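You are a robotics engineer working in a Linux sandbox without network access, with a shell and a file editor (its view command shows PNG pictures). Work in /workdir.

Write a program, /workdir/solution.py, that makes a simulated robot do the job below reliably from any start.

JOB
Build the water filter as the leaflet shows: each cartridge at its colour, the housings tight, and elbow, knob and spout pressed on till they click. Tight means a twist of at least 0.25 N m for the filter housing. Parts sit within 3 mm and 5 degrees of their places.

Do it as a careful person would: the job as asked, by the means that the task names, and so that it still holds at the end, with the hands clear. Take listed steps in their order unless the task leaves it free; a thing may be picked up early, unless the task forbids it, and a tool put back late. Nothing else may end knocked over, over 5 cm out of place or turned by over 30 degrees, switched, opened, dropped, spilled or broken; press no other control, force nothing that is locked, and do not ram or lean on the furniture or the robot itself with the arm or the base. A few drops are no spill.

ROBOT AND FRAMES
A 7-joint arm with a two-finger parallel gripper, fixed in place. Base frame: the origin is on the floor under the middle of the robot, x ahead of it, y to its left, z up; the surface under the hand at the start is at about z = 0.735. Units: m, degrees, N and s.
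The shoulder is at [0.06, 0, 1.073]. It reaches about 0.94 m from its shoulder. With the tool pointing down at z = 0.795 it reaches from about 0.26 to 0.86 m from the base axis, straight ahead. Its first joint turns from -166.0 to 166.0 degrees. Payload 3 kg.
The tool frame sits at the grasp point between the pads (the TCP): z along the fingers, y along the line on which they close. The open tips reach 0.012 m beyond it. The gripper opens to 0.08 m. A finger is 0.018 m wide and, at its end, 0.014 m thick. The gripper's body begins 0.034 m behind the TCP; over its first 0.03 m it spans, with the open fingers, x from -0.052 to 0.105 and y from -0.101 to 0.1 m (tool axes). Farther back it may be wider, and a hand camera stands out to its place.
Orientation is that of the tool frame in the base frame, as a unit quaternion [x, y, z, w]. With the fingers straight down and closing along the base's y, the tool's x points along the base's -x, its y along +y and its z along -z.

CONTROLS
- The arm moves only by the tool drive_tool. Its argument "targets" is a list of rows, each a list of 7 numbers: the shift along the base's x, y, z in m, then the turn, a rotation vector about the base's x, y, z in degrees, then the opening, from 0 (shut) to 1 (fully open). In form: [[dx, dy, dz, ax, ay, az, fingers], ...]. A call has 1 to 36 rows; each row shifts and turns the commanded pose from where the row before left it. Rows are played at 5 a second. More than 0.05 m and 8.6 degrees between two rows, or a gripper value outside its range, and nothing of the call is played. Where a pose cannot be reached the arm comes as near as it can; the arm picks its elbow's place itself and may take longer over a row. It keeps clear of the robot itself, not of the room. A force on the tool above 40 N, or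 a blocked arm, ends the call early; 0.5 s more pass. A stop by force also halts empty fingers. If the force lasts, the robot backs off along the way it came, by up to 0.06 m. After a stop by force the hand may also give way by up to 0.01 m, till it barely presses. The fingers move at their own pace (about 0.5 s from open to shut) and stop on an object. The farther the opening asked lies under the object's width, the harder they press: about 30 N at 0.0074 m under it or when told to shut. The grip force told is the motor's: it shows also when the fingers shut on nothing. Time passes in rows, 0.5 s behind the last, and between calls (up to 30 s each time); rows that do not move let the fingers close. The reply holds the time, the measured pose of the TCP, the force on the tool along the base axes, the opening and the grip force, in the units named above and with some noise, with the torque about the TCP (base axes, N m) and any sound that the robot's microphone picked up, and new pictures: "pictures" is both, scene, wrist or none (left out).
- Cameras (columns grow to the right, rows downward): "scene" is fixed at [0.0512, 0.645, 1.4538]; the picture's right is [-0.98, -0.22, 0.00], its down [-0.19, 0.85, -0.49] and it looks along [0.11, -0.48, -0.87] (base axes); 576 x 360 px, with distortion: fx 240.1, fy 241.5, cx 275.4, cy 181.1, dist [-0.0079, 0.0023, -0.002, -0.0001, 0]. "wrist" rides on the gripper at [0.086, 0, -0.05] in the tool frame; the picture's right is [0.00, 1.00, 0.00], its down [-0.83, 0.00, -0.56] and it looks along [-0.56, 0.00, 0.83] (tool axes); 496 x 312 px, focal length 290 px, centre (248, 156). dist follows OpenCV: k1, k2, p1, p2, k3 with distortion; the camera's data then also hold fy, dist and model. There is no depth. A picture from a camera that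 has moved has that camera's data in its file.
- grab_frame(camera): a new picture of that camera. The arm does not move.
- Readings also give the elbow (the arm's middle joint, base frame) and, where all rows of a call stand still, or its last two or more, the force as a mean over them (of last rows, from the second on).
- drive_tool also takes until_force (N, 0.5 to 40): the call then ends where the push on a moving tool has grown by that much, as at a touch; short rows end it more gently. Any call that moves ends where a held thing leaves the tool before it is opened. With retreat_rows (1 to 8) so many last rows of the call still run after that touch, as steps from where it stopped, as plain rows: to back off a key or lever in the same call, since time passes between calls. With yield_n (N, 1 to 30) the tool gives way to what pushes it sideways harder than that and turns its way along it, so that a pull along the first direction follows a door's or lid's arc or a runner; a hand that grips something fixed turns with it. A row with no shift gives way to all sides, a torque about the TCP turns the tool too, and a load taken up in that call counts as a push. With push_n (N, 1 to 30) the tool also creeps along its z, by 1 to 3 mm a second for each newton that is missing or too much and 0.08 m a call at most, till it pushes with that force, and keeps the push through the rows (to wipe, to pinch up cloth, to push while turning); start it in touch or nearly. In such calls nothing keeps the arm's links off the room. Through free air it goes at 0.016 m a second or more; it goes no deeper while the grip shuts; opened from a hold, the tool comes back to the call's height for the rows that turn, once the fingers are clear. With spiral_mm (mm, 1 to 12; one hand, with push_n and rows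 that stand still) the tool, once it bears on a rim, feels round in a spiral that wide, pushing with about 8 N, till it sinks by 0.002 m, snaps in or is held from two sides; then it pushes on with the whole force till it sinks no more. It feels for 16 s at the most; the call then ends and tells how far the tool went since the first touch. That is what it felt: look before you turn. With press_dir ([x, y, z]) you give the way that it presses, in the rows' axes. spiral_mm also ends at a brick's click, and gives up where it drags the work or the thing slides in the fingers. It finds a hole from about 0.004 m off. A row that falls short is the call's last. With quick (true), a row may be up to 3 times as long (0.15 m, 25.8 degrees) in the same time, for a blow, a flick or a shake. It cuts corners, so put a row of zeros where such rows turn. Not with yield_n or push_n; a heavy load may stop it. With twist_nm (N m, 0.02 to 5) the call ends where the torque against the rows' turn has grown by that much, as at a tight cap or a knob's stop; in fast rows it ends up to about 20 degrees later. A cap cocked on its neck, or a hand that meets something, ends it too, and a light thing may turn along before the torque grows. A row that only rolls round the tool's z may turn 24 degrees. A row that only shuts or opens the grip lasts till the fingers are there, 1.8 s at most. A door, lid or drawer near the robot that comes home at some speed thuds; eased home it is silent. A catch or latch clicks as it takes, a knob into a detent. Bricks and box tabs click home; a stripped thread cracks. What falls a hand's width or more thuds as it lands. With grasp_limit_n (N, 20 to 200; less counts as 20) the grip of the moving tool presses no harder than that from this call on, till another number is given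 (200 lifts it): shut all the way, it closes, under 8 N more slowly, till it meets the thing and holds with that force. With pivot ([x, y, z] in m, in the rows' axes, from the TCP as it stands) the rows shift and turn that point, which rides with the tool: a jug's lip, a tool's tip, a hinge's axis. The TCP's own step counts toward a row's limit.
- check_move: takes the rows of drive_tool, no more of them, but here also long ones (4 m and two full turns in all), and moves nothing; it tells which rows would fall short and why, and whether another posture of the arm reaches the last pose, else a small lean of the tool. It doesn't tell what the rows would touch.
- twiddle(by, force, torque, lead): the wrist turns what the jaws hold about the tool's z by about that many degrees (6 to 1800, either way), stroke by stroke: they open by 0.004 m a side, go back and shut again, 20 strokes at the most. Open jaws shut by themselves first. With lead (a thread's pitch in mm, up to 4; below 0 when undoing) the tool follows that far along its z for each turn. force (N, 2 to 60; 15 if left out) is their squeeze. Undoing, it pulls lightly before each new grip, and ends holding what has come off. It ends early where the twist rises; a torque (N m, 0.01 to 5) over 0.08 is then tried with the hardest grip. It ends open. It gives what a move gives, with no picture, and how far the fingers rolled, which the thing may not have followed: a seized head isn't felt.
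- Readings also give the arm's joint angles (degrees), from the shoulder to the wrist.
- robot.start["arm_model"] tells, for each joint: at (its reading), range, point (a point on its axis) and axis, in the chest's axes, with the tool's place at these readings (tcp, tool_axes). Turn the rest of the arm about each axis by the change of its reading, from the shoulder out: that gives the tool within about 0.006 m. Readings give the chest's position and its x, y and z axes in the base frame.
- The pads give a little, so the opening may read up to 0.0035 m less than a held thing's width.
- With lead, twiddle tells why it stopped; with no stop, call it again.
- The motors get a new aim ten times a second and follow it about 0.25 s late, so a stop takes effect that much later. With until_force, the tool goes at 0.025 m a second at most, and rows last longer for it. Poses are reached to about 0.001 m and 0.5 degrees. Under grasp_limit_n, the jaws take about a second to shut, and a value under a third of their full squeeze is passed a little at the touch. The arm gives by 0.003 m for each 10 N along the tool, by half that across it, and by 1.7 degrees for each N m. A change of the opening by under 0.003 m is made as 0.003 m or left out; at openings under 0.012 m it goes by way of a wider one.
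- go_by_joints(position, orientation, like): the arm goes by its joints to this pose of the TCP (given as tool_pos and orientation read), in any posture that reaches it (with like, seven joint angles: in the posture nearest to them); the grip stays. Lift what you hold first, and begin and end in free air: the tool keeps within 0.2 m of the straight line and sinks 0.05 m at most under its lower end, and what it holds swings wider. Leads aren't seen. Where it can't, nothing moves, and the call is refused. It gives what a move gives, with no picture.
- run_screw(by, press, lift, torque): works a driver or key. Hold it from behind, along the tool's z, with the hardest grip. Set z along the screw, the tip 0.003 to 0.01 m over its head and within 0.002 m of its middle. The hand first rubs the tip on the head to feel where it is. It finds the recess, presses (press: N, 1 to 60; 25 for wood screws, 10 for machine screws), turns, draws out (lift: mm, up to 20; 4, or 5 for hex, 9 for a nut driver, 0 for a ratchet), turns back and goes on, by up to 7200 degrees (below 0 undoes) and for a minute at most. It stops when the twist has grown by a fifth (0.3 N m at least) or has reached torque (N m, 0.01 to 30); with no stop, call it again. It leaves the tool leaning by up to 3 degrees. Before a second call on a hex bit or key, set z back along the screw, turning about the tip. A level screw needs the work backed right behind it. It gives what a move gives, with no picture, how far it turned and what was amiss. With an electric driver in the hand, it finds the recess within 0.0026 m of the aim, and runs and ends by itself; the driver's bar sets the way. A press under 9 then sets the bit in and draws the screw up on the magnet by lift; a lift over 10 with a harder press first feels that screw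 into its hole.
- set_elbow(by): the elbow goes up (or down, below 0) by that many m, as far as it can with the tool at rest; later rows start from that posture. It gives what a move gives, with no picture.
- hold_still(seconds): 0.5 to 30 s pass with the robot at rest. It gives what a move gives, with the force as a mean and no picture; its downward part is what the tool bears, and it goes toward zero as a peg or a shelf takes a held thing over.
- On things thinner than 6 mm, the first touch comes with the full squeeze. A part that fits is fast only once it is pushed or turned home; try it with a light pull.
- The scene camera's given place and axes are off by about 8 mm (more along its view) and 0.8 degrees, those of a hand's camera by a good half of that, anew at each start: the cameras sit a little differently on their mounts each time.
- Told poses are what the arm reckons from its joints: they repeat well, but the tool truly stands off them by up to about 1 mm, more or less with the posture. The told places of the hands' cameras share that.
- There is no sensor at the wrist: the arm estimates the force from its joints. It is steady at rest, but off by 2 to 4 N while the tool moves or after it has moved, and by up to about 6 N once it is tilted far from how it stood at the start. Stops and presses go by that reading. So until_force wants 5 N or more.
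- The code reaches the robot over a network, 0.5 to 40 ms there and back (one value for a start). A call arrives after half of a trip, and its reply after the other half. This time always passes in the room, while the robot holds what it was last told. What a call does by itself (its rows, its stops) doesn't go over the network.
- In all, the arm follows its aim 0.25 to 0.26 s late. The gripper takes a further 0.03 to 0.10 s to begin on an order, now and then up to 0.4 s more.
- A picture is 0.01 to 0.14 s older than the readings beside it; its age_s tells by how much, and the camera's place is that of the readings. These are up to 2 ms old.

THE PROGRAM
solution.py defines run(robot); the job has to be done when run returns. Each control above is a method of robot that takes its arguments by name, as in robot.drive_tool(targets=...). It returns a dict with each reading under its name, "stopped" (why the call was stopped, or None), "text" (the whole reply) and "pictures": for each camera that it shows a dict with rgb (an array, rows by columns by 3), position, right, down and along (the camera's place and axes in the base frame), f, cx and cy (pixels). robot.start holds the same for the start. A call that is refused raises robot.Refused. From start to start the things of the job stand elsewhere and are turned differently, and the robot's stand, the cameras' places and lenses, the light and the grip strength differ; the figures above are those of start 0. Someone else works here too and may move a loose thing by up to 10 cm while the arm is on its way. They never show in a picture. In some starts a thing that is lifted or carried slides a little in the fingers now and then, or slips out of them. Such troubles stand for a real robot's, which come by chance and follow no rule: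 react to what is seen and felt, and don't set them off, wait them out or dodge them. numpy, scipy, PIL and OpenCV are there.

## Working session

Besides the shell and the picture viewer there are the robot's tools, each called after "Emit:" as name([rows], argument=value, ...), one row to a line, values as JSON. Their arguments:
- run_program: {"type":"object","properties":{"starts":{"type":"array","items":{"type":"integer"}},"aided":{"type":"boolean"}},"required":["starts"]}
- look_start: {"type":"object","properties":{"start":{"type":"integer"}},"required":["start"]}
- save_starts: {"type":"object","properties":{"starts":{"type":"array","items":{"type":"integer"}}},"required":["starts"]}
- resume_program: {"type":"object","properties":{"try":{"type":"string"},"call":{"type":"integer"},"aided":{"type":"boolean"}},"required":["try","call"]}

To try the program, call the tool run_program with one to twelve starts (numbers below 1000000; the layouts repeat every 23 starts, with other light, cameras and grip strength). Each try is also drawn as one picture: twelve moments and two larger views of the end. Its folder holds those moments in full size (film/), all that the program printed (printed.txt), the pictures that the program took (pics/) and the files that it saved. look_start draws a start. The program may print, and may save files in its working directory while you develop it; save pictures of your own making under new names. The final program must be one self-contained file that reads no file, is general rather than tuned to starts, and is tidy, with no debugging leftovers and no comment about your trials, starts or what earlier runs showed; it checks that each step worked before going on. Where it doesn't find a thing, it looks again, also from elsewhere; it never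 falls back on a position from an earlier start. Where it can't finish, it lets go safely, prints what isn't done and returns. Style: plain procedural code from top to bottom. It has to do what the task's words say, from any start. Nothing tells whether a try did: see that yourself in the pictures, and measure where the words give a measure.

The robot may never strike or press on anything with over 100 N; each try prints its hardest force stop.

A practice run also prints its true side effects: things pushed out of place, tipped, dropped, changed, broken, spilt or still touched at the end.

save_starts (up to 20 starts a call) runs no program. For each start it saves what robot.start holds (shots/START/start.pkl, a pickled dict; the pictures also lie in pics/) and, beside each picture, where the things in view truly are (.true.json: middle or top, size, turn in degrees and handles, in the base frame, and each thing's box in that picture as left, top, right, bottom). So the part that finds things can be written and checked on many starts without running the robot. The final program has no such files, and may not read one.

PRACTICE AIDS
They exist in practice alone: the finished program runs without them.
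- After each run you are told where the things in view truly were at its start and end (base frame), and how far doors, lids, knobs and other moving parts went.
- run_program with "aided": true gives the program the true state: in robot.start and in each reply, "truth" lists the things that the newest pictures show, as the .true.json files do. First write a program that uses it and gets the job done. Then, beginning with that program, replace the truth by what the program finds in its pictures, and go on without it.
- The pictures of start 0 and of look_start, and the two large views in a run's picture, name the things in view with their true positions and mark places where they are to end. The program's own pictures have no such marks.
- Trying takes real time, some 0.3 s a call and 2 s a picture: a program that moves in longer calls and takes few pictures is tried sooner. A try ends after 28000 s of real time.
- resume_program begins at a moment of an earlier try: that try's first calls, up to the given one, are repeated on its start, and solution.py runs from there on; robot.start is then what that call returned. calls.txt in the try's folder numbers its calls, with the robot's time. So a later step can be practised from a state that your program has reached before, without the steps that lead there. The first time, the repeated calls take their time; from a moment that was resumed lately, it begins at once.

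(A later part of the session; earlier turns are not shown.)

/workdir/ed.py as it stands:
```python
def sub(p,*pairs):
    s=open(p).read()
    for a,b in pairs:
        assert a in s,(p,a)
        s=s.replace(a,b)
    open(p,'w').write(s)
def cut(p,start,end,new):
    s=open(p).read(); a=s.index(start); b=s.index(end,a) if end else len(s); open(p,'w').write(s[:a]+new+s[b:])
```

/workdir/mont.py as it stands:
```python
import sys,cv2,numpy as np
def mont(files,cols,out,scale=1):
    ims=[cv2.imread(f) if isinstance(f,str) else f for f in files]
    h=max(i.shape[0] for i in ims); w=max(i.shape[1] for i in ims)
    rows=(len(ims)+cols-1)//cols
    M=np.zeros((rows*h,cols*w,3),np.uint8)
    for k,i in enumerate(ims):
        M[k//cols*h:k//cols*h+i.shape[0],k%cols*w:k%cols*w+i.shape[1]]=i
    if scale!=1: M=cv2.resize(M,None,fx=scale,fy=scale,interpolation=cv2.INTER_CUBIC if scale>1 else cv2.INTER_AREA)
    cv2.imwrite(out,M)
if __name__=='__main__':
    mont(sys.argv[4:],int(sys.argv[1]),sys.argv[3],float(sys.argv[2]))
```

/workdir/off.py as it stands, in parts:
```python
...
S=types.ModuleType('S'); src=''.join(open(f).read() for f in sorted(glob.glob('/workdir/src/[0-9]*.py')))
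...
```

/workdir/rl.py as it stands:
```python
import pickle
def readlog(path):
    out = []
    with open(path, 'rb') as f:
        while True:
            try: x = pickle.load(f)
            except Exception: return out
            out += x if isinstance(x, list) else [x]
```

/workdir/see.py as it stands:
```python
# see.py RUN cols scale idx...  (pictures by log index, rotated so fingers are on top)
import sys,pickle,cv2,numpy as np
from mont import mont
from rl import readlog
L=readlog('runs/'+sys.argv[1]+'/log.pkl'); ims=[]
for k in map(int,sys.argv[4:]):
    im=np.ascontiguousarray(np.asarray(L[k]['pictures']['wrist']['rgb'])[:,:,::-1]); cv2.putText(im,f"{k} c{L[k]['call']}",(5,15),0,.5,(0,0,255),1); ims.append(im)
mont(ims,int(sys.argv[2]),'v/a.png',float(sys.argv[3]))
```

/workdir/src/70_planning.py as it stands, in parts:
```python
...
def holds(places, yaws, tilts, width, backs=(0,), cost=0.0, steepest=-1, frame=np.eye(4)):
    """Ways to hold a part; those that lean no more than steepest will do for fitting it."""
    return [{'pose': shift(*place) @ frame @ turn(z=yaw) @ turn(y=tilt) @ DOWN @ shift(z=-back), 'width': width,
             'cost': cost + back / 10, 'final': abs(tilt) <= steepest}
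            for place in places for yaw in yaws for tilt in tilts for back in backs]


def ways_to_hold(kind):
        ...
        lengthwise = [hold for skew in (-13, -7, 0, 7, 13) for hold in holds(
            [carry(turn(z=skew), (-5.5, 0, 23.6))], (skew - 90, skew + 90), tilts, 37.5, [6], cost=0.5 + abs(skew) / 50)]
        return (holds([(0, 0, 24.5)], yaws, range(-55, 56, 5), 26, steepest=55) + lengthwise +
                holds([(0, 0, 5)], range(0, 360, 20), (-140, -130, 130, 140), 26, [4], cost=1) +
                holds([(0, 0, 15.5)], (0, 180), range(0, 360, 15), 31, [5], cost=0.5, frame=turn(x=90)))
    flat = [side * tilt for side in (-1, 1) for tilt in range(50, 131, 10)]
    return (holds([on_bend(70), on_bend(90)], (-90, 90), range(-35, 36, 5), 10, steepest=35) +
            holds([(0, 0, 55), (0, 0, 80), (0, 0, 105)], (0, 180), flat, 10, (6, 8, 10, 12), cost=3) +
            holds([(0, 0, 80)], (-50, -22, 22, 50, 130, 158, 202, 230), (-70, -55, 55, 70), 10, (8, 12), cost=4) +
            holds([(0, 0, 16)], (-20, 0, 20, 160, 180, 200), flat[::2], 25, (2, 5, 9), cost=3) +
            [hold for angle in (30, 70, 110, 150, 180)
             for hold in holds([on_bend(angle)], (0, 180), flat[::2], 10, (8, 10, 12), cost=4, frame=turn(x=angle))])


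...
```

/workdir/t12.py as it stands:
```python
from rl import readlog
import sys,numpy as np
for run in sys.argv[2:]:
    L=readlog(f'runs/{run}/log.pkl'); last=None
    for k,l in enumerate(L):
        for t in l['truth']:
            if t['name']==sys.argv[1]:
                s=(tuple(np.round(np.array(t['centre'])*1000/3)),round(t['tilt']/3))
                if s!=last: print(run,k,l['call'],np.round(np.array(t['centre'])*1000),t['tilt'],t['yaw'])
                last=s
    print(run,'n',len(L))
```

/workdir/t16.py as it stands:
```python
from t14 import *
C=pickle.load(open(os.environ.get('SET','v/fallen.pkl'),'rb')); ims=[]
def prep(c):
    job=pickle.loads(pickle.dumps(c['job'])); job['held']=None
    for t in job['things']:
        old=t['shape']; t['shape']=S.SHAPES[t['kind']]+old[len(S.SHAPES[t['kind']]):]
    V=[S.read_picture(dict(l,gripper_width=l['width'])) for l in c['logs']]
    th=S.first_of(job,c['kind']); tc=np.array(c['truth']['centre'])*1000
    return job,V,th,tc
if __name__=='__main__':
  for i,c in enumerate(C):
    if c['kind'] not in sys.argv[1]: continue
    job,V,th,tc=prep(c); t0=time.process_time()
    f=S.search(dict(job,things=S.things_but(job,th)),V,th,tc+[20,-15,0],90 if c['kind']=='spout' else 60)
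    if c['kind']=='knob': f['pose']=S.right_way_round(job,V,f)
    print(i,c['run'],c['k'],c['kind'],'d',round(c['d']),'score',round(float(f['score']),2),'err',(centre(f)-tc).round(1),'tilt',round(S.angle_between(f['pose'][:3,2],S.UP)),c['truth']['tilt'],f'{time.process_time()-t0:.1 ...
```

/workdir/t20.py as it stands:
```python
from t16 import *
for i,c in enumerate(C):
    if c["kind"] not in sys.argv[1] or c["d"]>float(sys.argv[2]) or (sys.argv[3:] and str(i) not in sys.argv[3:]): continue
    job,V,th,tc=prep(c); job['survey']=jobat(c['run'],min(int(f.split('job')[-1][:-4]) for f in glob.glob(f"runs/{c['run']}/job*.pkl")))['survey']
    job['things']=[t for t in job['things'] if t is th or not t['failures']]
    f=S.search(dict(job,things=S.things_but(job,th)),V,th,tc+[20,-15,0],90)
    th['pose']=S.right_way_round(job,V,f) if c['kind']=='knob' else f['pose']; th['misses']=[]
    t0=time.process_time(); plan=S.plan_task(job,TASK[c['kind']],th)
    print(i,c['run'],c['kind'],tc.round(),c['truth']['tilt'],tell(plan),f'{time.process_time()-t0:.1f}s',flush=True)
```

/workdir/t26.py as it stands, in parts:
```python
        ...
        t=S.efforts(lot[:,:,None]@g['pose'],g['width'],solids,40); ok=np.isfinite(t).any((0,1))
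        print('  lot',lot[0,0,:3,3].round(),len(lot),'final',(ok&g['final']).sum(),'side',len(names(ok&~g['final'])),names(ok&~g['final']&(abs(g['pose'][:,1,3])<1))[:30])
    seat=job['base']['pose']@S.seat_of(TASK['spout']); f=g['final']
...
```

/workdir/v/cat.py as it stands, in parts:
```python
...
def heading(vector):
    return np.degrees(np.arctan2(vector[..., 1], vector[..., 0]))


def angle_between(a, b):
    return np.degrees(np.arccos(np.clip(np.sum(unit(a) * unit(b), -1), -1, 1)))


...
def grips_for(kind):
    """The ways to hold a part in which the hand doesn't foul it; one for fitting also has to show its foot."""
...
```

```bash
cd /workdir && sed -i "s/(abs(g\['pose'\]\[:,1,3\])<1)/(g['pose'][:,2,3]<120)/g" t26.py && SET=v/spouts.pkl python3 t26.py 40 | grep -v '  lot\|pick' | cut -c1-900; python3 - <<'E'
from off import *
g=S.grips_for('spout')
print(len(g['cost']),[(round(S.heading(p[:3,1])),round(S.angle_between(p[:3,2],-S.UP))) for p,c in zip(g['pose'],g['cost']) if 75<p[2,3]<95 and abs(p[1,3])>1])
E
```

```text
seat [(160, -40, 5, -1), (160, -40, 10, -1), (160, -40, 15, -1), (160, -40, 20, -1), (160, -40, 25, -1), (160, -40, 30, -1), (160, -40, 35, -1), (160, -20, 10, -1), (160, -20, 15, -1), (160, -20, 20, -1), (160, -20, 25, -1), (160, -20, 30, -1), (160, -20, 35, -1)] side [(80, -10, -70, -1), (80, -10, -70, 1)]
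[(47, 0, 18), (54, 0, 8), (62, 0, 10), (69, 0, 2), (77, 0, 2), (84, 0, 4), (92, 0, 6), (99, 0, 0), (107, 0, 0), (114, 0, 3), (122, 0, 4), (129, 0, 4), (137, 0, 5), (144, 0, 7), (152, 0, 10), (159, 0, 24), (167, 0, 34), (174, 0, 28), (-177, 0, 27), (-170, 0, 20), (-162, 0, 19), (-155, 0, 12), (-147, 0, 19), (-140, 0, 35), (-132, 0, 12), (-125, 0, 0), (-117, 1, 2), (-110, 3, 0), (-102, 4, 0), (-95, 5, 0), (-87, 5, 2), (-80, 5, 0), (-72, 5, 0), (-65, 5, 0), (-57, 4, 0), (-50, 3, 0), (-42, 1, 0), (-35, 0, 0), (-27, 0, 4), (-20, 0, 18), (-12, 0, 26), (-5, 0, 22), (2, 0, 26), (9, 0, 19), (17, 0, 19), (24, 0, 16), (32, 0, 27), (39, 0, 43)]
[(-44, 13, 2), (-37, 13, 0), (-29, 12, 0), (-22, 11, 0), (-14, 9, 0), (-7, 6, 0), (0, 0, 0), (7, 0, 0), (15, 0, 2), (22, 0, 2), (30, 0, 2), (37, 0, 2), (45, 0, 2), (52, 0, 9), (60, 0, 31), (67, 0, 67), (75, 0, 85), (82, 0, 94), (90, 0, 8), (97, 0, 9), (105, 0, 8), (112, 0, 4), (120, 0, 8), (127, 0, 8), (135, 0, 8), (142, 0, 0), (150, 0, 0), (157, 0, 0), (165, 0, 0), (172, 0, 0), (-179, 0, 0), (-172, 0, 0), (-59, 13, 2), (-52, 13, 2)]
710 [(40, 70), (40, 70), (40, 55), (40, 55), (40, 70), (68, 70), (68, 70), (68, 55), (68, 55), (68, 70), (112, 70), (112, 55), (112, 55), (112, 70), (112, 70), (140, 70), (140, 55), (140, 55), (140, 70), (140, 70), (-140, 70), (-140, 55), (-140, 55), (-140, 70), (-140, 70), (-112, 70), (-112, 55), (-112, 55), (-112, 70), (-112, 70), (-68, 70), (-68, 70), (-68, 55), (-68, 55), (-68, 70), (-40, 70), (-40, 70), (-40, 55), (-40, 55), (-40, 70)]
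```

```bash
cd /workdir && cat > e1.py <<'E'
from ed import *
sub('src/70_planning.py',("holds([(0, 0, 80)], (-50, -22, 22, 50, 130, 158, 202, 230), (-70, -55, 55, 70), 10, (8, 12), cost=4)","holds([(0, 0, 105)], (-27, 27, 153, 207), (-70, -60, -50, 50, 60, 70), 10, (8, 12), cost=4)"))
E
PYTHONPATH=. python3 e1.py; SET=v/spouts.pkl timeout 560 python3 t20.py spout 515 6 7 38 40 | cut -c1-150;  SET=v/spouts.pkl python3 t26.py 40 | grep -v '  lot\|pick' | cut -c1-900
```

```text
6 034_start14 spout [854. 122. 756.] 93 w10 cost 25.4 rel 87 at [-12. -25. 164.] pick tilt 13 stop [498.  26. 751.] lean 93 5.9s
7 034_start19 spout [803. 257. 769.] 68 NONE 9.2s
38 035_start37 spout [816. 159. 769.] 80 NONE 10.0s
40 035_start37 spout [830. 138. 756.] 93 NONE 8.9s
seat [(160, -40, 5, -1), (160, -40, 10, -1), (160, -40, 15, -1), (160, -40, 20, -1), (160, -40, 25, -1), (160, -40, 30, -1), (160, -40, 35, -1), (160, -20, 10, -1), (160, -20, 15, -1), (160, -20, 20, -1), (160, -20, 25, -1), (160, -20, 30, -1), (160, -20, 35, -1)] side []
[(47, 0, 16), (54, 0, 4), (62, 0, 6), (69, 0, 10), (77, 0, 2), (84, 0, 0), (92, 0, 0), (99, 0, 0), (107, 0, 0), (114, 0, 0), (122, 0, 0), (129, 0, 6), (137, 0, 8), (144, 0, 8), (152, 0, 12), (159, 0, 22), (167, 0, 32), (174, 0, 26), (-177, 0, 29), (-170, 0, 24), (-162, 0, 23), (-155, 0, 12), (-147, 0, 19), (-140, 0, 35), (-132, 0, 12), (-125, 0, 0), (-117, 1, 0), (-110, 3, 0), (-102, 4, 0), (-95, 5, 0), (-87, 5, 0), (-80, 5, 0), (-72, 5, 0), (-65, 5, 0), (-57, 4, 0), (-50, 3, 0), (-42, 1, 0), (-35, 0, 0), (-27, 0, 4), (-20, 0, 18), (-12, 0, 24), (-5, 0, 22), (2, 0, 31), (9, 0, 24), (17, 0, 21), (24, 0, 20), (32, 0, 27), (39, 0, 39)]
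[(-44, 13, 0), (-37, 13, 0), (-29, 12, 0), (-22, 11, 0), (-14, 9, 0), (-7, 6, 0), (0, 0, 0), (7, 0, 0), (15, 0, 0), (22, 0, 0), (30, 0, 0), (37, 0, 0), (45, 0, 0), (52, 0, 7), (60, 0, 29), (67, 0, 67), (75, 0, 85), (82, 0, 100), (90, 0, 12), (97, 0, 13), (105, 0, 12), (112, 0, 12), (120, 0, 0), (127, 0, 0), (135, 0, 0), (142, 0, 0), (150, 0, 0), (157, 0, 0), (165, 0, 0), (172, 0, 0), (-179, 0, 0), (-172, 0, 0), (-59, 13, 0), (-52, 13, 0)]
```

```bash
cd /workdir && cat > e1.py <<'E'
from ed import *
sub('src/70_planning.py',("            holds([(0, 0, 105)], (-27, 27, 153, 207), (-70, -60, -50, 50, 60, 70), 10, (8, 12), cost=4) +\n",""))
E
PYTHONPATH=. python3 e1.py; awk '/^\[.*elbow/{f=1} /^\[.*knob/{f=0} f' runs/035_start43/out.txt | grep -v '^   \(lower\|gripped\|base_seen\|stub\|measure\|find_again base\)' | cut -c1-170 | head -50; python3 t12.py 'inlet elbow' 035_start43 | tail -8;  awk '/^\[.*knob/{f=1} /^\[.*spout/{f=0} f' runs/035_start41/out.txt | grep -v '^   \(lower\|gripped\|base_seen\|stub\|measure\|find_again base\|hole\)' | cut -c1-170 | head -30; python3 t12.py 'tap knob' 035_start41 | tail -5
```

```text
[581 p152] ('elbow', -157, 0) at [682. 235. 761.] up-0.03 err [ 0.38 -0.64  0.49] yaw -0.1 tilt 92/90 w38 cost 7.9 tilt 66 h 26 yaw 90 stop [568.  28. 739.] up 0.96
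   still_there 0.66 0.33 [-0.43  0.64  0.  ]
   find_again elbow 60 [0.4, 0.09] moved [ 6.76 -1.16 -2.8 ]
[603 p158] ('elbow', -157, 0) at [571.  27. 751.] up1.00 err [-0.45 -0.13  0.52] yaw -0.0 tilt 0/0 w26 cost 1.6 tilt 50 h 25 yaw -180 direct
   still_there 0.95 0.18 [0.25 0.53 0.  ]
   [call 612 drive_tool stopped: FORCED in row 27: the held thing left the tool; the commanded pose is now the measured one] [0.5746, 0.4875, 0.8737] [-82.5, -75.6, 113.9
!! line_up: not got there elbow 612
!! insert failed elbow 612
!! dropped elbow 612
   find_again elbow 60 [0.13, 0.02] moved [29.29 22.54  0.04]
   find_again elbow 220 [0.09, 0.03] moved [ 60.27  29.24 -35.49]
   find_again elbow 60 [0.18, 0.01] moved [48.21 18.12 -2.59]
   find_again elbow 700 [0.18, 0.01] moved [-348.21  421.55  -48.99]
   find_again elbow 60 [0.24, 0.02] moved [32.14 20.03 -3.32]
   find_again elbow 900 [0.3, 0.03] moved [-395.87  342.15  -35.91]
   find_again elbow 60 [0.05, 0.03] moved [  6.71  57.05 -11.39]
   find_again elbow 60 [0.05, 0.03] moved [  7.04  56.31 -11.48]
   find_again elbow 220 [0.08, 0.0] moved [-67.58 184.62 -13.65]
   find_again elbow 60 [0.03, -0.0] moved [-58.64   4.38 -11.66]
   find_again elbow 700 [0.2, 0.01] moved [ 49.04  78.16 -19.27]
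   find_again elbow 60 [0.03, -0.01] moved [-56.64   5.12 -11.6 ]
   find_again elbow 900 [0.24, 0.43] moved [0.42 0.42 0.31]
   find_again elbow 60 [0.03, 0.02] moved [-25.08   3.88 -11.91]
   find_again elbow 60 [0.05, 0.02] moved [  8.4   42.18 -11.86]
   find_again elbow 220 [0.04, 0.0] moved [-80.39 179.12 -11.84]
   find_again elbow 60 [0.03, -0.0] moved [-58.59   5.04 -11.79]
   find_again elbow 700 [0.19, 0.01] moved [ 51.48  73.88 -17.14]
   find_again elbow 60 [0.04, -0.0] moved [-59.9    2.5  -11.75]
   find_again elbow 900 [0.25, 0.43] moved [0.31 0.31 0.22]
   find_again elbow 60 [0.05, 0.02] moved [  9.4   57.34 -12.05]
   find_again elbow 60 [0.05, 0.02] moved [  7.92  55.39 -12.  ]
   find_again elbow 220 [0.04, 0.0] moved [-81.77 175.6  -12.07]
   find_again elbow 60 [0.03, -0.0] moved [-59.88   5.02 -12.13]
   find_again elbow 700 [0.16, 0.01] moved [-305.97  -26.35  -14.62]
   find_again elbow 60 [0.03, -0.01] moved [-55.81   6.4  -12.15]
   find_again elbow 900 [0.26, 0.4] moved [ 1.14  0.3  -0.24]
   find_again elbow 60 [0.06, 0.02] moved [  7.98  44.6  -11.85]
!! GIVEN UP [('elbow', -157, 0)] 887
   find_again spout 60 [0.18, 0.2, 0.3] moved [-3.35  3.75 -1.43]
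   swivel 895 77.0 err [-0.66  0.95 -2.68] yaw 2.3 tilt 7/7
   still_there 0.45 0.19 [ 0.78 -0.1  -0.  ]
   swivelled None [-2.9, -0.9, -1.9]
   find_again spout 60 [0.13, 0.47, 0.31] moved [-0.13  1.09  2.23]
   swivel done 911 144.0 err [-0.46  0.5   0.47] yaw 0.1 tilt 6/6
   find_again knob 60 [0.43, 0.58] moved [ 0.18 -0.01 -0.22]
   hole 0.0 -0.33 [0. 0. 1.]
035_start43 0 2 [676. 235. 760.] 90 5.0
035_start43 153 590 [564.  34. 798.] 14 -100.0
035_start43 154 592 [564.  34. 788.] 15 -100.0
035_start43 155 599 [572.  33. 751.] 0 -100.0
035_start43 159 616 [608. 511. 791.] 90 -96.0
035_start43 298 906 [608. 512. 791.] 90 -96.0
035_start43 354 1092 [608. 511. 791.] 90 -96.0
035_start43 n 356
[626 p160] ('knob', 157, -27) at [630. 248. 757.] up1.00 err [-0.3  -0.29  0.77] yaw 46.6 tilt 0/0 w26 cost 3.4 tilt 30 h 17 yaw 0 direct
   still_there 0.96 0.41 [-0.03 -0.37 -0.  ]
   [call 636 drive_tool stopped: FORCED in row 33: the held thing left the tool; the commanded pose is now the measured one] [0.6045, 0.5365, 0.9611] [28.9, 46.1, 28.4, 7
   [call 636 heard thud]
!! line_up: not got there knob 636
!! insert failed knob 636
!! dropped knob 636
   find_again knob 60 [0.04, 0.0] moved [-1.72 14.24  0.  ]
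   find_again knob 220 [0.06, 0.0] moved [ 64.02  39.62 -30.59]
   find_again knob 60 [0.07, 0.0] moved [-50.42 -28.09 -30.49]
   find_again knob 700 [0.12, 0.0] moved [ 62.5   40.86 -30.62]
   find_again knob 60 [0.07, 0.0] moved [-52.56 -30.33 -28.44]
   find_again knob 900 [0.19, 0.0] moved [-805.42  280.56  -43.92]
   find_again knob 60 [0.01, 0.0] moved [  4.28 -24.07   0.01]
   find_again knob 60 [0.03, 0.0] moved [-2.24 14.76  0.01]
   find_again knob 220 [0.08, 0.0] moved [ 66.25  43.24 -30.66]
   find_again knob 60 [0.01, 0.0] moved [ -0.85 -23.95   0.01]
   find_again knob 700 [0.09, 0.0] moved [ 61.94  40.25 -30.66]
   find_again knob 60 [0.05, 0.0] moved [  3.23  44.17 -34.06]
   find_again knob 900 [0.19, 0.0] moved [-807.31  261.95  -38.31]
   find_again knob 60 [0.0, 0.0] moved [  3.85 -23.5    0.01]
   find_again knob 60 [0.07, 0.0] moved [ 10.72  36.15 -27.25]
   find_again knob 220 [0.06, 0.0] moved [ 62.75  35.   -30.67]
   find_again knob 60 [0.04, 0.0] moved [-52.86 -28.09 -20.03]
   find_again knob 700 [0.11, 0.0] moved [ 64.86  42.17 -30.63]
   find_again knob 60 [0.01, 0.0] moved [  4.24 -20.91   0.01]
   find_again knob 900 [0.18, 0.0] moved [-816.45  266.7   -46.67]
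   find_again knob 60 [0.0, 0.0] moved [  4.5  -22.48  -0.01]
   find_again knob 60 [0.01, 0.0] moved [-13.25  37.31  -0.  ]
   find_again knob 220 [0.03, 0.0] moved [-54.23 -10.88  -0.01]
035_start41 0 2 [629. 247. 756.] 0 -45.0
035_start41 48 145 [629. 248. 756.] 0 -45.0
035_start41 161 640 [675. 586. 757.] 121 162.0
035_start41 n 345
```

```bash
cd /workdir && python3 see.py 035_start43 3 0.85 162 163 164 168 169 170; cp v/a.png v/b.png;  python3 see.py 035_start41 3 0.85 164 165 166 167 168 169; python3 -c "
import cv2,numpy as np; cv2.imwrite('/workdir/v/a.png',np.vstack([cv2.imread('/workdir/v/'+n+'.png') for n in 'ba']))"
```

```text
(no output)
```

View /workdir/v/a.png

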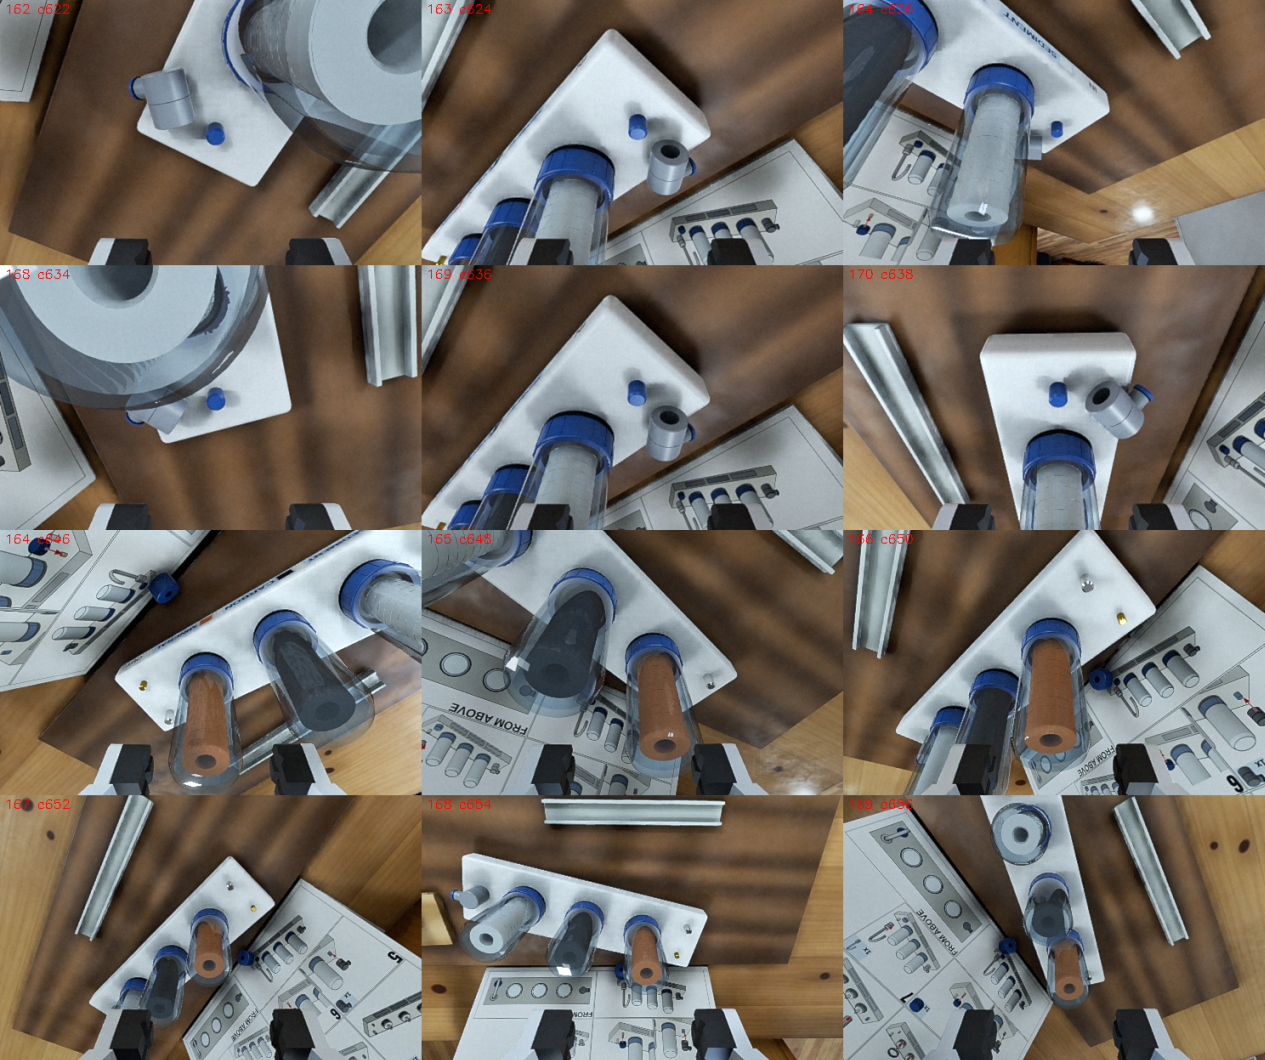

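```bash
cd /workdir && wc -l src/*.py && cat build.sh && cat src/10_frames.py src/20_parts.py src/30_arm.py src/40_motion.py
```

```text
    79 src/10_frames.py
   100 src/20_parts.py
   120 src/30_arm.py
   169 src/40_motion.py
   199 src/50_pictures.py
   307 src/60_finding.py
   184 src/65_looking.py
   273 src/70_planning.py
   184 src/80_handling.py
   250 src/85_fitting.py
   106 src/90_run.py
    94 src/dev.py
    45 src/exp_seal.py
    31 src/exp_survey.py
  2141 total
#!/bin/bash
cd /workdir
case $1 in
 final) cat src/[0-9]*.py | grep -v '# DEBUG' > solution.py;;
 dev) cat src/[0-9]*.py src/dev.py > solution.py;;
 drops) (cat src/[0-9]*.py src/dev.py; echo "DROPS = $2") > solution.py;;
 resume) (cat src/[0-9]*.py src/dev.py; echo "RESUME = ('/workdir/runs/$2', $3); DROPS = ${4:-dict()}") > solution.py;;
 *) cat "$@" src/dev.py > solution.py;;
esac
python3 -m py_compile solution.py
"""Builds the water filter: seals, cartridges, housings, elbow, knob and spout, in that order.

Lengths are in millimetres and angles in degrees. A pose is a 4 x 4 matrix in the robot's base
frame; a part's own frame sits in the middle of its foot, with z along its axis.
"""
from contextlib import suppress
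from functools import partial

import cv2
import numpy as np
from scipy.ndimage import maximum_filter1d
from scipy.spatial.transform import Rotation

# ---------------------------------------------------------------------------- poses

UP = np.array([0.0, 0.0, 1.0])
DOWN = np.diag([-1.0, 1.0, -1.0, 1.0])


def unit(v):
    return v / (np.linalg.norm(v, axis=-1, keepdims=True) + 1e-12)


def wrap(angle):
    return (angle + 180) % 360 - 180


def shift(x=0.0, y=0.0, z=0.0):
    offset = np.stack(np.broadcast_arrays(x, y, z), -1)
    pose = np.tile(np.eye(4), offset.shape[:-1] + (1, 1))
    pose[..., :3, 3] = offset
    return pose


def turn(x=0.0, y=0.0, z=0.0):
    vector = np.stack(np.broadcast_arrays(x, y, z), -1).astype(float)
    pose = np.tile(np.eye(4), vector.shape[:-1] + (1, 1))
    matrices = Rotation.from_rotvec(vector.reshape(-1, 3), degrees=True).as_matrix()
    pose[..., :3, :3] = matrices.reshape(vector.shape[:-1] + (3, 3))
    return pose


def inverse(pose):
    return np.linalg.inv(pose)


def carry(pose, points):
    """Points given in the frame of a pose (or of many poses), in the frame outside it."""
    points = np.asarray(points, float)
    if points.ndim == 1:
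        return pose[..., :3, :3] @ points + pose[..., :3, 3]
    return points @ np.swapaxes(pose[..., :3, :3], -1, -2) + pose[..., None, :3, 3]


def heading(vector):
    return np.degrees(np.arctan2(vector[..., 1], vector[..., 0]))


def angle_between(a, b):
    return np.degrees(np.arccos(np.clip(np.sum(unit(a) * unit(b), -1), -1, 1)))


def step_between(a, b):
    """Shift and rotation vector, along the base's axes, that lead from one pose to another."""
    rotation = Rotation.from_matrix(b[:3, :3] @ a[:3, :3].T)
    return b[:3, 3] - a[:3, 3], rotation.as_rotvec(degrees=True)


def grid(*axes):
    return [values.ravel() for values in np.meshgrid(*axes, indexing='ij')]


def in_batches(function, rows, size):
    """A function's results for many rows, worked out a few at a time to spare memory."""
    return np.concatenate([function(rows[first:first + size]) for first in range(0, len(rows), size)])


SPINS = turn(z=np.arange(0, 360, 7.5))

# ---------------------------------------------------------------------------- the things

TABLE = 735.0
BOARD = 747.0
SLAB = 34.0
BOSS_TOP = 52.0
BOSSES = (-90.0, 0.0, 90.0)
NOZZLE = (0, -70, 111)


def tube(start, end, radius, colour, bore=0.0, edges='sides foot top'):
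    """A cylinder; edges names those of its outlines that show well in a picture."""
    start, end = np.array(start, float), np.array(end, float)
    swing = unit(np.cross(UP, end - start)) * angle_between(UP, end - start)
    return {'pose': shift(*(start + end) / 2) @ turn(*swing), 'half': (radius, np.linalg.norm(end - start) / 2),
            'bore': bore, 'colour': colour, 'edges': edges}


def post(x, y, low, high, radius, colour, **details):
    return tube((x, y, low), (x, y, high), radius, colour, **details)


def block(middle, half, colour, rounding=0.0):
    return {'pose': shift(*middle), 'half': half, 'rounding': rounding, 'colour': colour, 'edges': 'outline'}


def on_bend(angle):
    """A point on the middle line of the spout's bend."""
    return 0, -35 + 35 * np.cos(np.radians(angle)), 130 + 35 * np.sin(np.radians(angle))


def spout_shape():
    line = [(0, 0, 38), *map(on_bend, range(0, 181, 20)), NOZZLE]
    return [post(0, 0, 0, 30, 12.5, 'chrome', edges='sides foot')] + [
        dict(tube(a, b, 5, 'chrome', edges='sides'), padding=13) for a, b in zip(line, line[1:])]


SHAPES = {
    'board': [block((0, 0, -6), (360, 165, 6), 'walnut')],
    'leaflet': [dict(block((0, 0, 0), (225, 6, 156), 'print'), pose=shift(0, 255, 120) @ turn(x=-30))],
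    'base': [block((0, 0, 17), (185, 50, 17), 'white', rounding=5),
             post(-157, 0, SLAB, 46.5, 6.1, 'blue'),
             post(157, -27, SLAB, 44, 3.7, 'brass'),
             post(157, 24, SLAB, 50, 5, 'chrome', edges=''),
             *[post(x, 0, SLAB, BOSS_TOP, 21, 'white', edges='') for x in BOSSES],
             *[post(x, 0, BOSS_TOP, 72, 5.7, 'white', edges='') for x in BOSSES]],
    'rest': [block((0, 0, 6), (125, 16, 6), 'white')],
    'stand': [block((0, 0, 6), (45, 45, 6), 'pine'), post(0, 0, 12, 31, 4, 'pine', edges='')],
    'seal': [post(0, 0, 0.3, 5.7, 28.3, 'black', bore=22.6, edges='foot top bore')],
    'sediment': [post(0, 0, 0, 97.5, 17.3, 'white', bore=7.5, edges='sides foot top bore')],
    'carbon': [post(0, 0, 0, 97.5, 17.3, 'black', bore=7.5)],
    'mineral': [post(0, 0, 0, 97.5, 17.3, 'orange', bore=7.5, edges='sides foot top bore')],
    'housing': [post(0, 0, 0, 19.3, 28.8, 'blue', bore=23),
                post(0, 0, 19.3, 112, 26.8, 'clear', edges='sides'),
                post(0, 0, 112, 121, 22, 'clear', edges='')],
    'elbow': [post(0, 0, 0.4, 31.2, 12.9, 'grey'),
              tube((-20.2, 0, 23.6), (-12, 0, 23.6), 6.5, 'grey', edges='sides'),
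              tube((-23.9, 0, 23.6), (-20.2, 0, 23.6), 7, 'blue')],
    'knob': [post(0, 0, 0.6, 16.1, 13.5, 'blue')],
    'spout': spout_shape(),
}
CHANNEL = [block((0, 0, 2), (125, 12, 2), 'white')] + [block((0, y, 6), (125, 3, 6), 'white') for y in (-15, 15)]
TABLE_TOP = block((700, 0, TABLE - 100), (3000, 3000, 100), 'pine')
CARTRIDGES = ('sediment', 'carbon', 'mineral')
LENGTHS = {'seal': 6, 'housing': 121, 'elbow': 31, 'knob': 19, 'spout': 170, **dict.fromkeys(CARTRIDGES, 97.5)}
FLAT_TILTS = {'knob': 90.0, 'spout': 93.3}
CORE_HEIGHTS = {'base': 30, 'rest': 6, 'stand': 10, 'housing': 28, 'knob': 10, 'elbow': 13, 'seal': 3}


def new_thing(kind, pose=np.eye(4)):
    return {'kind': kind, 'shape': SHAPES[kind], 'pose': pose, 'score': 0.0,
            'misses': [], 'doubts': [], 'failures': 0, 'fast': False}


def solids_of(things):
    return [dict(piece, pose=thing['pose'] @ piece['pose']) for thing in things for piece in thing['shape']]


def things_but(job, *left_out):
    return [thing for thing in job['things'] if all(thing is not other for other in left_out)]


def middle_of(thing):
    return carry(thing['pose'], UP * LENGTHS.get(thing['kind'], SLAB) / 2)


def heights_of(part):
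    """Heights of the lowest and the highest point of a part."""
    spans = [piece['pose'][2, 3] + np.array([-1, 1]) * np.dot(piece['half'], (np.hypot(*piece['pose'][2, :2]), abs(piece['pose'][2, 2])))
             for piece in solids_of([part])]
    return np.min(spans), np.max(spans)


def obstacles(job, *left_out):
    """The solids to keep clear of; thin pipes are padded, lest they slip between the points that stand for the hand."""
    things = things_but(job, job['held'], *left_out)
    solids = solids_of([dict(thing, shape=CHANNEL) if thing['kind'] == 'rest' else thing for thing in things])
    return [TABLE_TOP] + [dict(solid, half=np.add(solid['half'], solid.get('padding', 0))) for solid in solids]


# ---------------------------------------------------------------------------- the arm

SHOULDER = np.array([60.0, 0.0, 1073.0])
UPPER_ARM, FOREARM, WRIST_OFFSET, TOOL_LENGTH = 326.6, 392.8, 88.0, 207.0
CAMERA_PITCH = 55.75
CAMERA_MOUNT = shift(86, 0, -50) @ turn(y=CAMERA_PITCH - 90) @ turn(z=90)


def posture(tools):
    """Wrist, elbow, spare reach and the three wrist angles of the arm with its elbow up."""
    along = tools[..., :3, 2]
    flange = tools[..., :3, 3] - TOOL_LENGTH * along
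    wrist = flange
    for _ in range(5):
        line = wrist - SHOULDER
        length = np.linalg.norm(line, axis=-1, keepdims=True)
        line = line / length
        above = unit(UP - line[..., 2:] * line)
        dip = np.arccos(np.clip((length ** 2 + FOREARM ** 2 - UPPER_ARM ** 2) / (2 * length * FOREARM), -1, 1))
        elbow = wrist - FOREARM * (np.cos(dip) * line - np.sin(dip) * above)
        dip = np.maximum(dip, 0.1) + np.radians(12.1)
        forward = np.cos(dip) * line - np.sin(dip) * above
        side = unit(forward - np.sum(forward * along, -1, keepdims=True) * along)
        wrist = flange - WRIST_OFFSET * side
    under = -np.sin(dip) * line - np.cos(dip) * above
    roll = np.degrees(np.arctan2(np.sum(tools[..., :3, 1] * side, -1), -np.sum(tools[..., :3, 0] * side, -1)))
    return {'wrist': wrist, 'elbow': elbow,
            'spare': UPPER_ARM + FOREARM - np.linalg.norm(wrist - SHOULDER, axis=-1),
            'swing': angle_between(along - np.sum(along * forward, -1, keepdims=True) * forward, under),
            'bend': angle_between(forward, along),
            'roll': wrap(roll + 45) - 45}


def strain(tools):
    """Zero for an easy posture, rising to one at the limits of the arm and above one beyond them."""
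    arm = posture(tools)
    straight = np.maximum(20 - arm['bend'], 0)
    limits = [(45 - arm['spare']) / 43, (arm['spare'] - 370) / 60, (arm['swing'] - 60 + 4 * straight) / 45,
              (45 - arm['bend'] - 0.8 * straight) / 29, (arm['bend'] - 125) / 25, (np.abs(arm['roll'] + 45) - 100) / 57]
    return np.maximum(np.max(limits, 0), 0)


def polar(tool):
    """A tool pose as bearing, radius, height, yaw and the two parts of its tilt."""
    offset = tool[:3, 3] - SHOULDER
    bearing = heading(offset)
    local = turn(z=-bearing) @ tool @ DOWN
    tilt = unit(np.cross(UP, local[:3, 2])) * angle_between(UP, local[:3, 2])
    yaw = heading((turn(*-tilt) @ local)[:3, 0])
    roll = posture(tool)['roll']
    return np.array([bearing, np.hypot(*offset[:2]), tool[2, 3], wrap(yaw + roll) - roll, tilt[0], tilt[1]])


def from_polar(values):
    bearing, radius, height, yaw, tilt_x, tilt_y = np.asarray(values).T
    return shift(SHOULDER[0]) @ turn(z=bearing) @ shift(radius, 0, height) @ turn(tilt_x, tilt_y) @ turn(z=yaw) @ DOWN


def drawn_in(values):
    """Tool poses for rows of polar values, drawn towards the robot where the arm is too short."""
    values = np.array(values)
    for _ in range(4):
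        values[:, 1] -= np.maximum(4 - posture(from_polar(values))['spare'], 0)
    return from_polar(values)


def box_points(xs, ys, zs):
    """Points on the faces of a box, given the values to sample along each axis."""
    points = np.stack(grid(xs, ys, zs), 1)
    return points[((points == points.min(0)) | (points == points.max(0))).any(1)]


def finger_points(opening):
    outline = [(0, 12), (7, 12), (14, 12), (0, 3), (15, 3), (0, -8), (17, -8), (21, -20), (27, -33)]
    return np.array([(x, side * (opening / 2 + y), z) for x in (-9, -3, 3, 9) for side in (-1, 1) for y, z in outline])


def body_points():
    across = np.linspace(-102, 102, 17)
    palm = [(x, y, z) for x, z in ((0, -34), (11, -34), (-11, -34), (21, -35), (-21, -35)) for y in across]
    shell = box_points((-1, 0, 1), across[::2], (-50, -68, -86, -105))
    shell[:, 0] *= 23 + 9 * (1 - np.abs(shell[:, 1]) / 102)
    plug = box_points((-52, -38), (-19, -6, 6, 19), (-45, -62, -80, -100))
    camera = [(x, y, z) for x, z in ((45, -56), (58, -60), (72, -62), (86, -57), (99, -50), (104, -58), (110, -66),
                                     (100, -80), (88, -95)) for y in (-16, -5, 5, 16)]
    angle, depth = grid(np.radians(np.arange(0, 360, 30)), (-125, -150, -180, -215, -250))
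    flange = np.stack([58 * np.cos(angle), 58 * np.sin(angle), depth], 1)
    return np.vstack([palm, shell, plug, camera, flange])


BODY_POINTS = body_points()


def gaps(points, solids):
    """Distance from each point to the nearest solid, negative inside one."""
    flat = points.reshape(-1, 3).astype(np.float32)
    nearest = np.full(len(flat), 1000.0, np.float32)
    for solid in solids:
        pose, half = solid['pose'], solid['half']
        local = np.abs((flat - pose[:3, 3].astype(np.float32)) @ pose[:3, :3].astype(np.float32))
        if len(half) == 2:
            out = [np.hypot(local[:, 0], local[:, 1]) - half[0], local[:, 2] - half[1]]
        else:
            out = [local[:, k] - half[k] for k in range(3)]
        distance = np.sqrt(sum(np.maximum(v, 0) ** 2 for v in out)) + np.minimum(np.maximum.reduce(out), 0)
        np.minimum(nearest, distance, out=nearest, casting='unsafe')
    return nearest.reshape(points.shape[:-1])


def clearance(tools, solids, points):
    """For each tool pose, the least gap that the given points of the hand and the arm leave to the solids."""
    arm = posture(tools)
    links = arm['wrist'][:, None] + np.linspace(0, 1, 6)[:, None] * (arm['elbow'] - arm['wrist'])[:, None]
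    middle = tools[:, :3, 3].mean(0)
    spread = np.linalg.norm(tools[:, :3, 3] - middle, axis=1).max() + 320
    near = [solid for solid in solids if gaps(middle, [solid]) < spread]
    hand = in_batches(lambda some: gaps(carry(some, points), near).min(1), tools, 200)
    return np.minimum(hand, gaps(links, solids).min(1) - 75)


# ---------------------------------------------------------------------------- moving


def tool_pose(job):
    pose = shift(*(1000 * np.array(job['reply']['tool_pos'])))
    pose[:3, :3] = Rotation.from_quat(job['reply']['orientation']).as_matrix()
    return pose


def separation(poses, pose):
    """How far poses lie from another, with a degree counting as two millimetres."""
    turns = Rotation.from_matrix(poses[..., :3, :3] @ pose[:3, :3].T).magnitude()
    return np.hypot(np.linalg.norm(poses[..., :3, 3] - pose[:3, 3], axis=-1), 2 * np.degrees(turns))


def follow_aim(job, steps):
    """Keeps count of the commanded pose, from which the next rows will start."""
    aims, stopped, tool = job['aim'][None], job['reply']['stopped'], tool_pose(job)
    for move, rotation in steps:
        shares = np.linspace(0.05, 1, 20)[:, None]
        row = turn(*(shares * rotation).T) @ aims[-1]
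        row[:, :3, 3] = aims[-1, :3, 3] + shares * move
        aims = np.vstack([aims, row])
    job['aim'] = aims[np.argmin(separation(aims, tool)) if stopped else -1]
    if separation(job['aim'], tool) > 5 or 'measured' in (stopped or ''):
        job['aim'] = tool


def drive(job, steps, **options):
    """Plays steps of (shift, turn) with the present opening; tells why the arm stopped early, if it did."""
    for batch in [steps[first:first + 36] for first in range(0, len(steps), 36)]:
        rows = [[*map(float, move / 1000), *map(float, rotation), job['opening'] / 80] for move, rotation in batch]
        job['reply'] = job['robot'].drive_tool(targets=rows, **options)
        job['sounds'] += str(job['reply'].get('heard') or '')
        follow_aim(job, batch)
        if job['held']:
            job['held']['pose'] = tool_pose(job) @ job['grip']
        if job['reply']['stopped']:
            break
    return job['reply']['stopped']


def pause(job, rows=1, **options):
    return drive(job, [(np.zeros(3), np.zeros(3))] * rows, **options)


def set_opening(job, opening):
    """Moves the fingers and tells how far apart they have come to rest."""
    job['opening'] = float(np.clip(opening, 0, 80))
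    pause(job)
    return 1000 * job['reply']['gripper_width']


def shut(job):
    """Shuts the fingers, once more if a jolt halts them, and tells how far apart they have come to rest."""
    for _ in range(3):
        width = set_opening(job, 0)
        if not job['reply']['stopped']:
            break
    return width


def trust_readings(job, share):
    """In free air, draws the count of the commanded pose a share of the way to the measured one."""
    move, rotation = step_between(job['aim'], tool_pose(job))
    place = job['aim'][:3, 3] + share * move
    job['aim'] = turn(*share * rotation) @ job['aim']
    job['aim'][:3, 3] = place


def move_straight(job, goal, pace=30.0, **options):
    move, rotation = step_between(job['aim'], goal)
    count = int(max(np.ceil(np.linalg.norm(move) / pace), np.ceil(np.linalg.norm(rotation) / 7), 1))
    stopped = drive(job, [(move / count, rotation / count)] * count, **options)
    trust_readings(job, 0 if stopped else 0.4)
    return stopped


def rise(job, height, **options):
    return move_straight(job, shift(z=height) @ job['aim'], 12, **options)


def polar_lengths(corners):
    """Lengths of the legs between rows of polar values, with turns counted as lengths too."""
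    return np.abs(np.diff(corners, axis=0) / [np.degrees(1 / corners[:, 1].max()), 1, 1, 0.3, 0.25, 0.25]).max(1)


def route(job, goal):
    """Tool poses that lead to a goal over everything in between, with a held part kept low; None if there is no room."""
    solids, points = obstacles(job), hand_points(job)
    ends = np.array([polar(job['aim']), polar(goal)])
    line = np.linspace(*ends, int(polar_lengths(ends * [1, 1, 0, 1, 1, 1])[0] / 12) + 2)
    line[1:-1, 2] = ends[:, 2].min() if job['held'] else ends[:, 2].max()
    plan, spare = carry(from_polar(line), points[::7])[..., :2], clearance(from_polar(ends), solids, points) - 2
    wanted = np.minimum(*[spare[end] + 0.3 * np.linalg.norm(plan - plan[end], axis=2).max(1) for end in (0, -1)])
    for _ in range(24):
        tight = clearance(drawn_in(line), solids, points) < np.minimum(wanted, 22)
        if not tight[1:-1].any():
            break
        line[1:-1, 2] += 15 * tight[1:-1] * (line[1:-1, 2] < 1180)
        line[:, 2] = np.minimum(np.maximum.accumulate(line[:, 2]), np.maximum.accumulate(line[::-1, 2])[::-1])
    line[:, 2] = maximum_filter1d(line[:, 2], 3)
    corners = np.vstack([ends[0], line, ends[1]])
    marks = np.r_[0, np.cumsum(polar_lengths(corners) + 1e-6)]
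    samples = np.linspace(0, marks[-1], int(marks[-1] / 5) + 2)
    path = drawn_in(np.stack([np.interp(samples, marks, column) for column in corners.T], 1))
    path[[0, -1]] = job['aim'], goal
    return path if clearance(path, solids, points).min() >= min(*spare, 3) else None


def steps_along(path, pace):
    """Cuts a path into rows that start and end gently."""
    moves = np.linalg.norm(np.diff(path[:, :3, 3], axis=0), axis=1)
    turns = Rotation.from_matrix(path[1:, :3, :3] @ path[:-1, :3, :3].transpose(0, 2, 1)).magnitude()
    marks = np.r_[0, np.cumsum(np.maximum(moves / pace, np.degrees(turns) / 6) + 1e-9)]
    sizes = np.r_[0.5, np.ones(int(marks[-1])), 0.5]
    picks = np.searchsorted(marks, np.cumsum(sizes)[:-1] / sizes.sum() * marks[-1])
    poses = path[np.r_[0, picks, len(path) - 1]]
    return [step_between(a, b) for a, b in zip(poses, poses[1:])]


def hand_points(job):
    """Points, in the tool's frame, on the hand and on what it holds."""
    points = [BODY_POINTS, finger_points(1000 * job['reply']['gripper_width'])]
    if job['held']:
        points.append(carry(job['grip'], points_on(job['held']['kind'])))
    return np.vstack(points)


def lost_hold(job):
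    """Whether the part that was held has left the fingers."""
    return bool(job['held']) and 1000 * job['reply']['gripper_width'] < 0.35 * job['gripped']


def travel(job, goal):
    """Takes the tool and what it holds to a pose in free air; tells whether it got there."""
    for _ in range(3):
        path = route(job, goal)
        if path is None:
            print('!! travel: no route', SPY.n)  # DEBUG
            return False
        stopped = drive(job, steps_along(path, 24 if job['held'] else 38))
        if lost_hold(job):
            return False
        if 'force' in (stopped or ''):
            print('!! travel: bumped', SPY.n, stopped[:70])  # DEBUG
            rise(job, 25, until_force=15)
            return False
        arrived = separation(tool_pose(job), goal) < 3
        trust_readings(job, 0.75 if arrived else 1)
        if arrived and not stopped:
            return True
    return separation(tool_pose(job), goal) < 5


def straighten_arm(job):
    """Brings the elbow back over the shoulder; left alone, it wanders sideways till the first joint runs out of travel."""
    if posture(job['aim'])['elbow'][2] - 1000 * job['reply']['elbow'][2] > 15:
        job['reply'] = job['robot'].set_elbow(by=0.3)
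    bearing = float(np.clip(polar(job['aim'])[0], -50, 50))
    high = from_polar([bearing, 440, 1150, 0, 0, 0])
    if abs(job['reply']['joint angles'][2]) > 50 and not job['held'] and travel(job, high):
        print('   straighten', SPY.n, job['reply']['joint angles'])  # DEBUG
        with suppress(job['robot'].Refused):
            job['reply'] = job['robot'].go_by_joints(
                position=list(high[:3, 3] / 1000), orientation=list(Rotation.from_matrix(high[:3, :3]).as_quat()),
                like=[bearing, -20, 0, 128, 0, 72, 0])
            job['aim'] = tool_pose(job)
```

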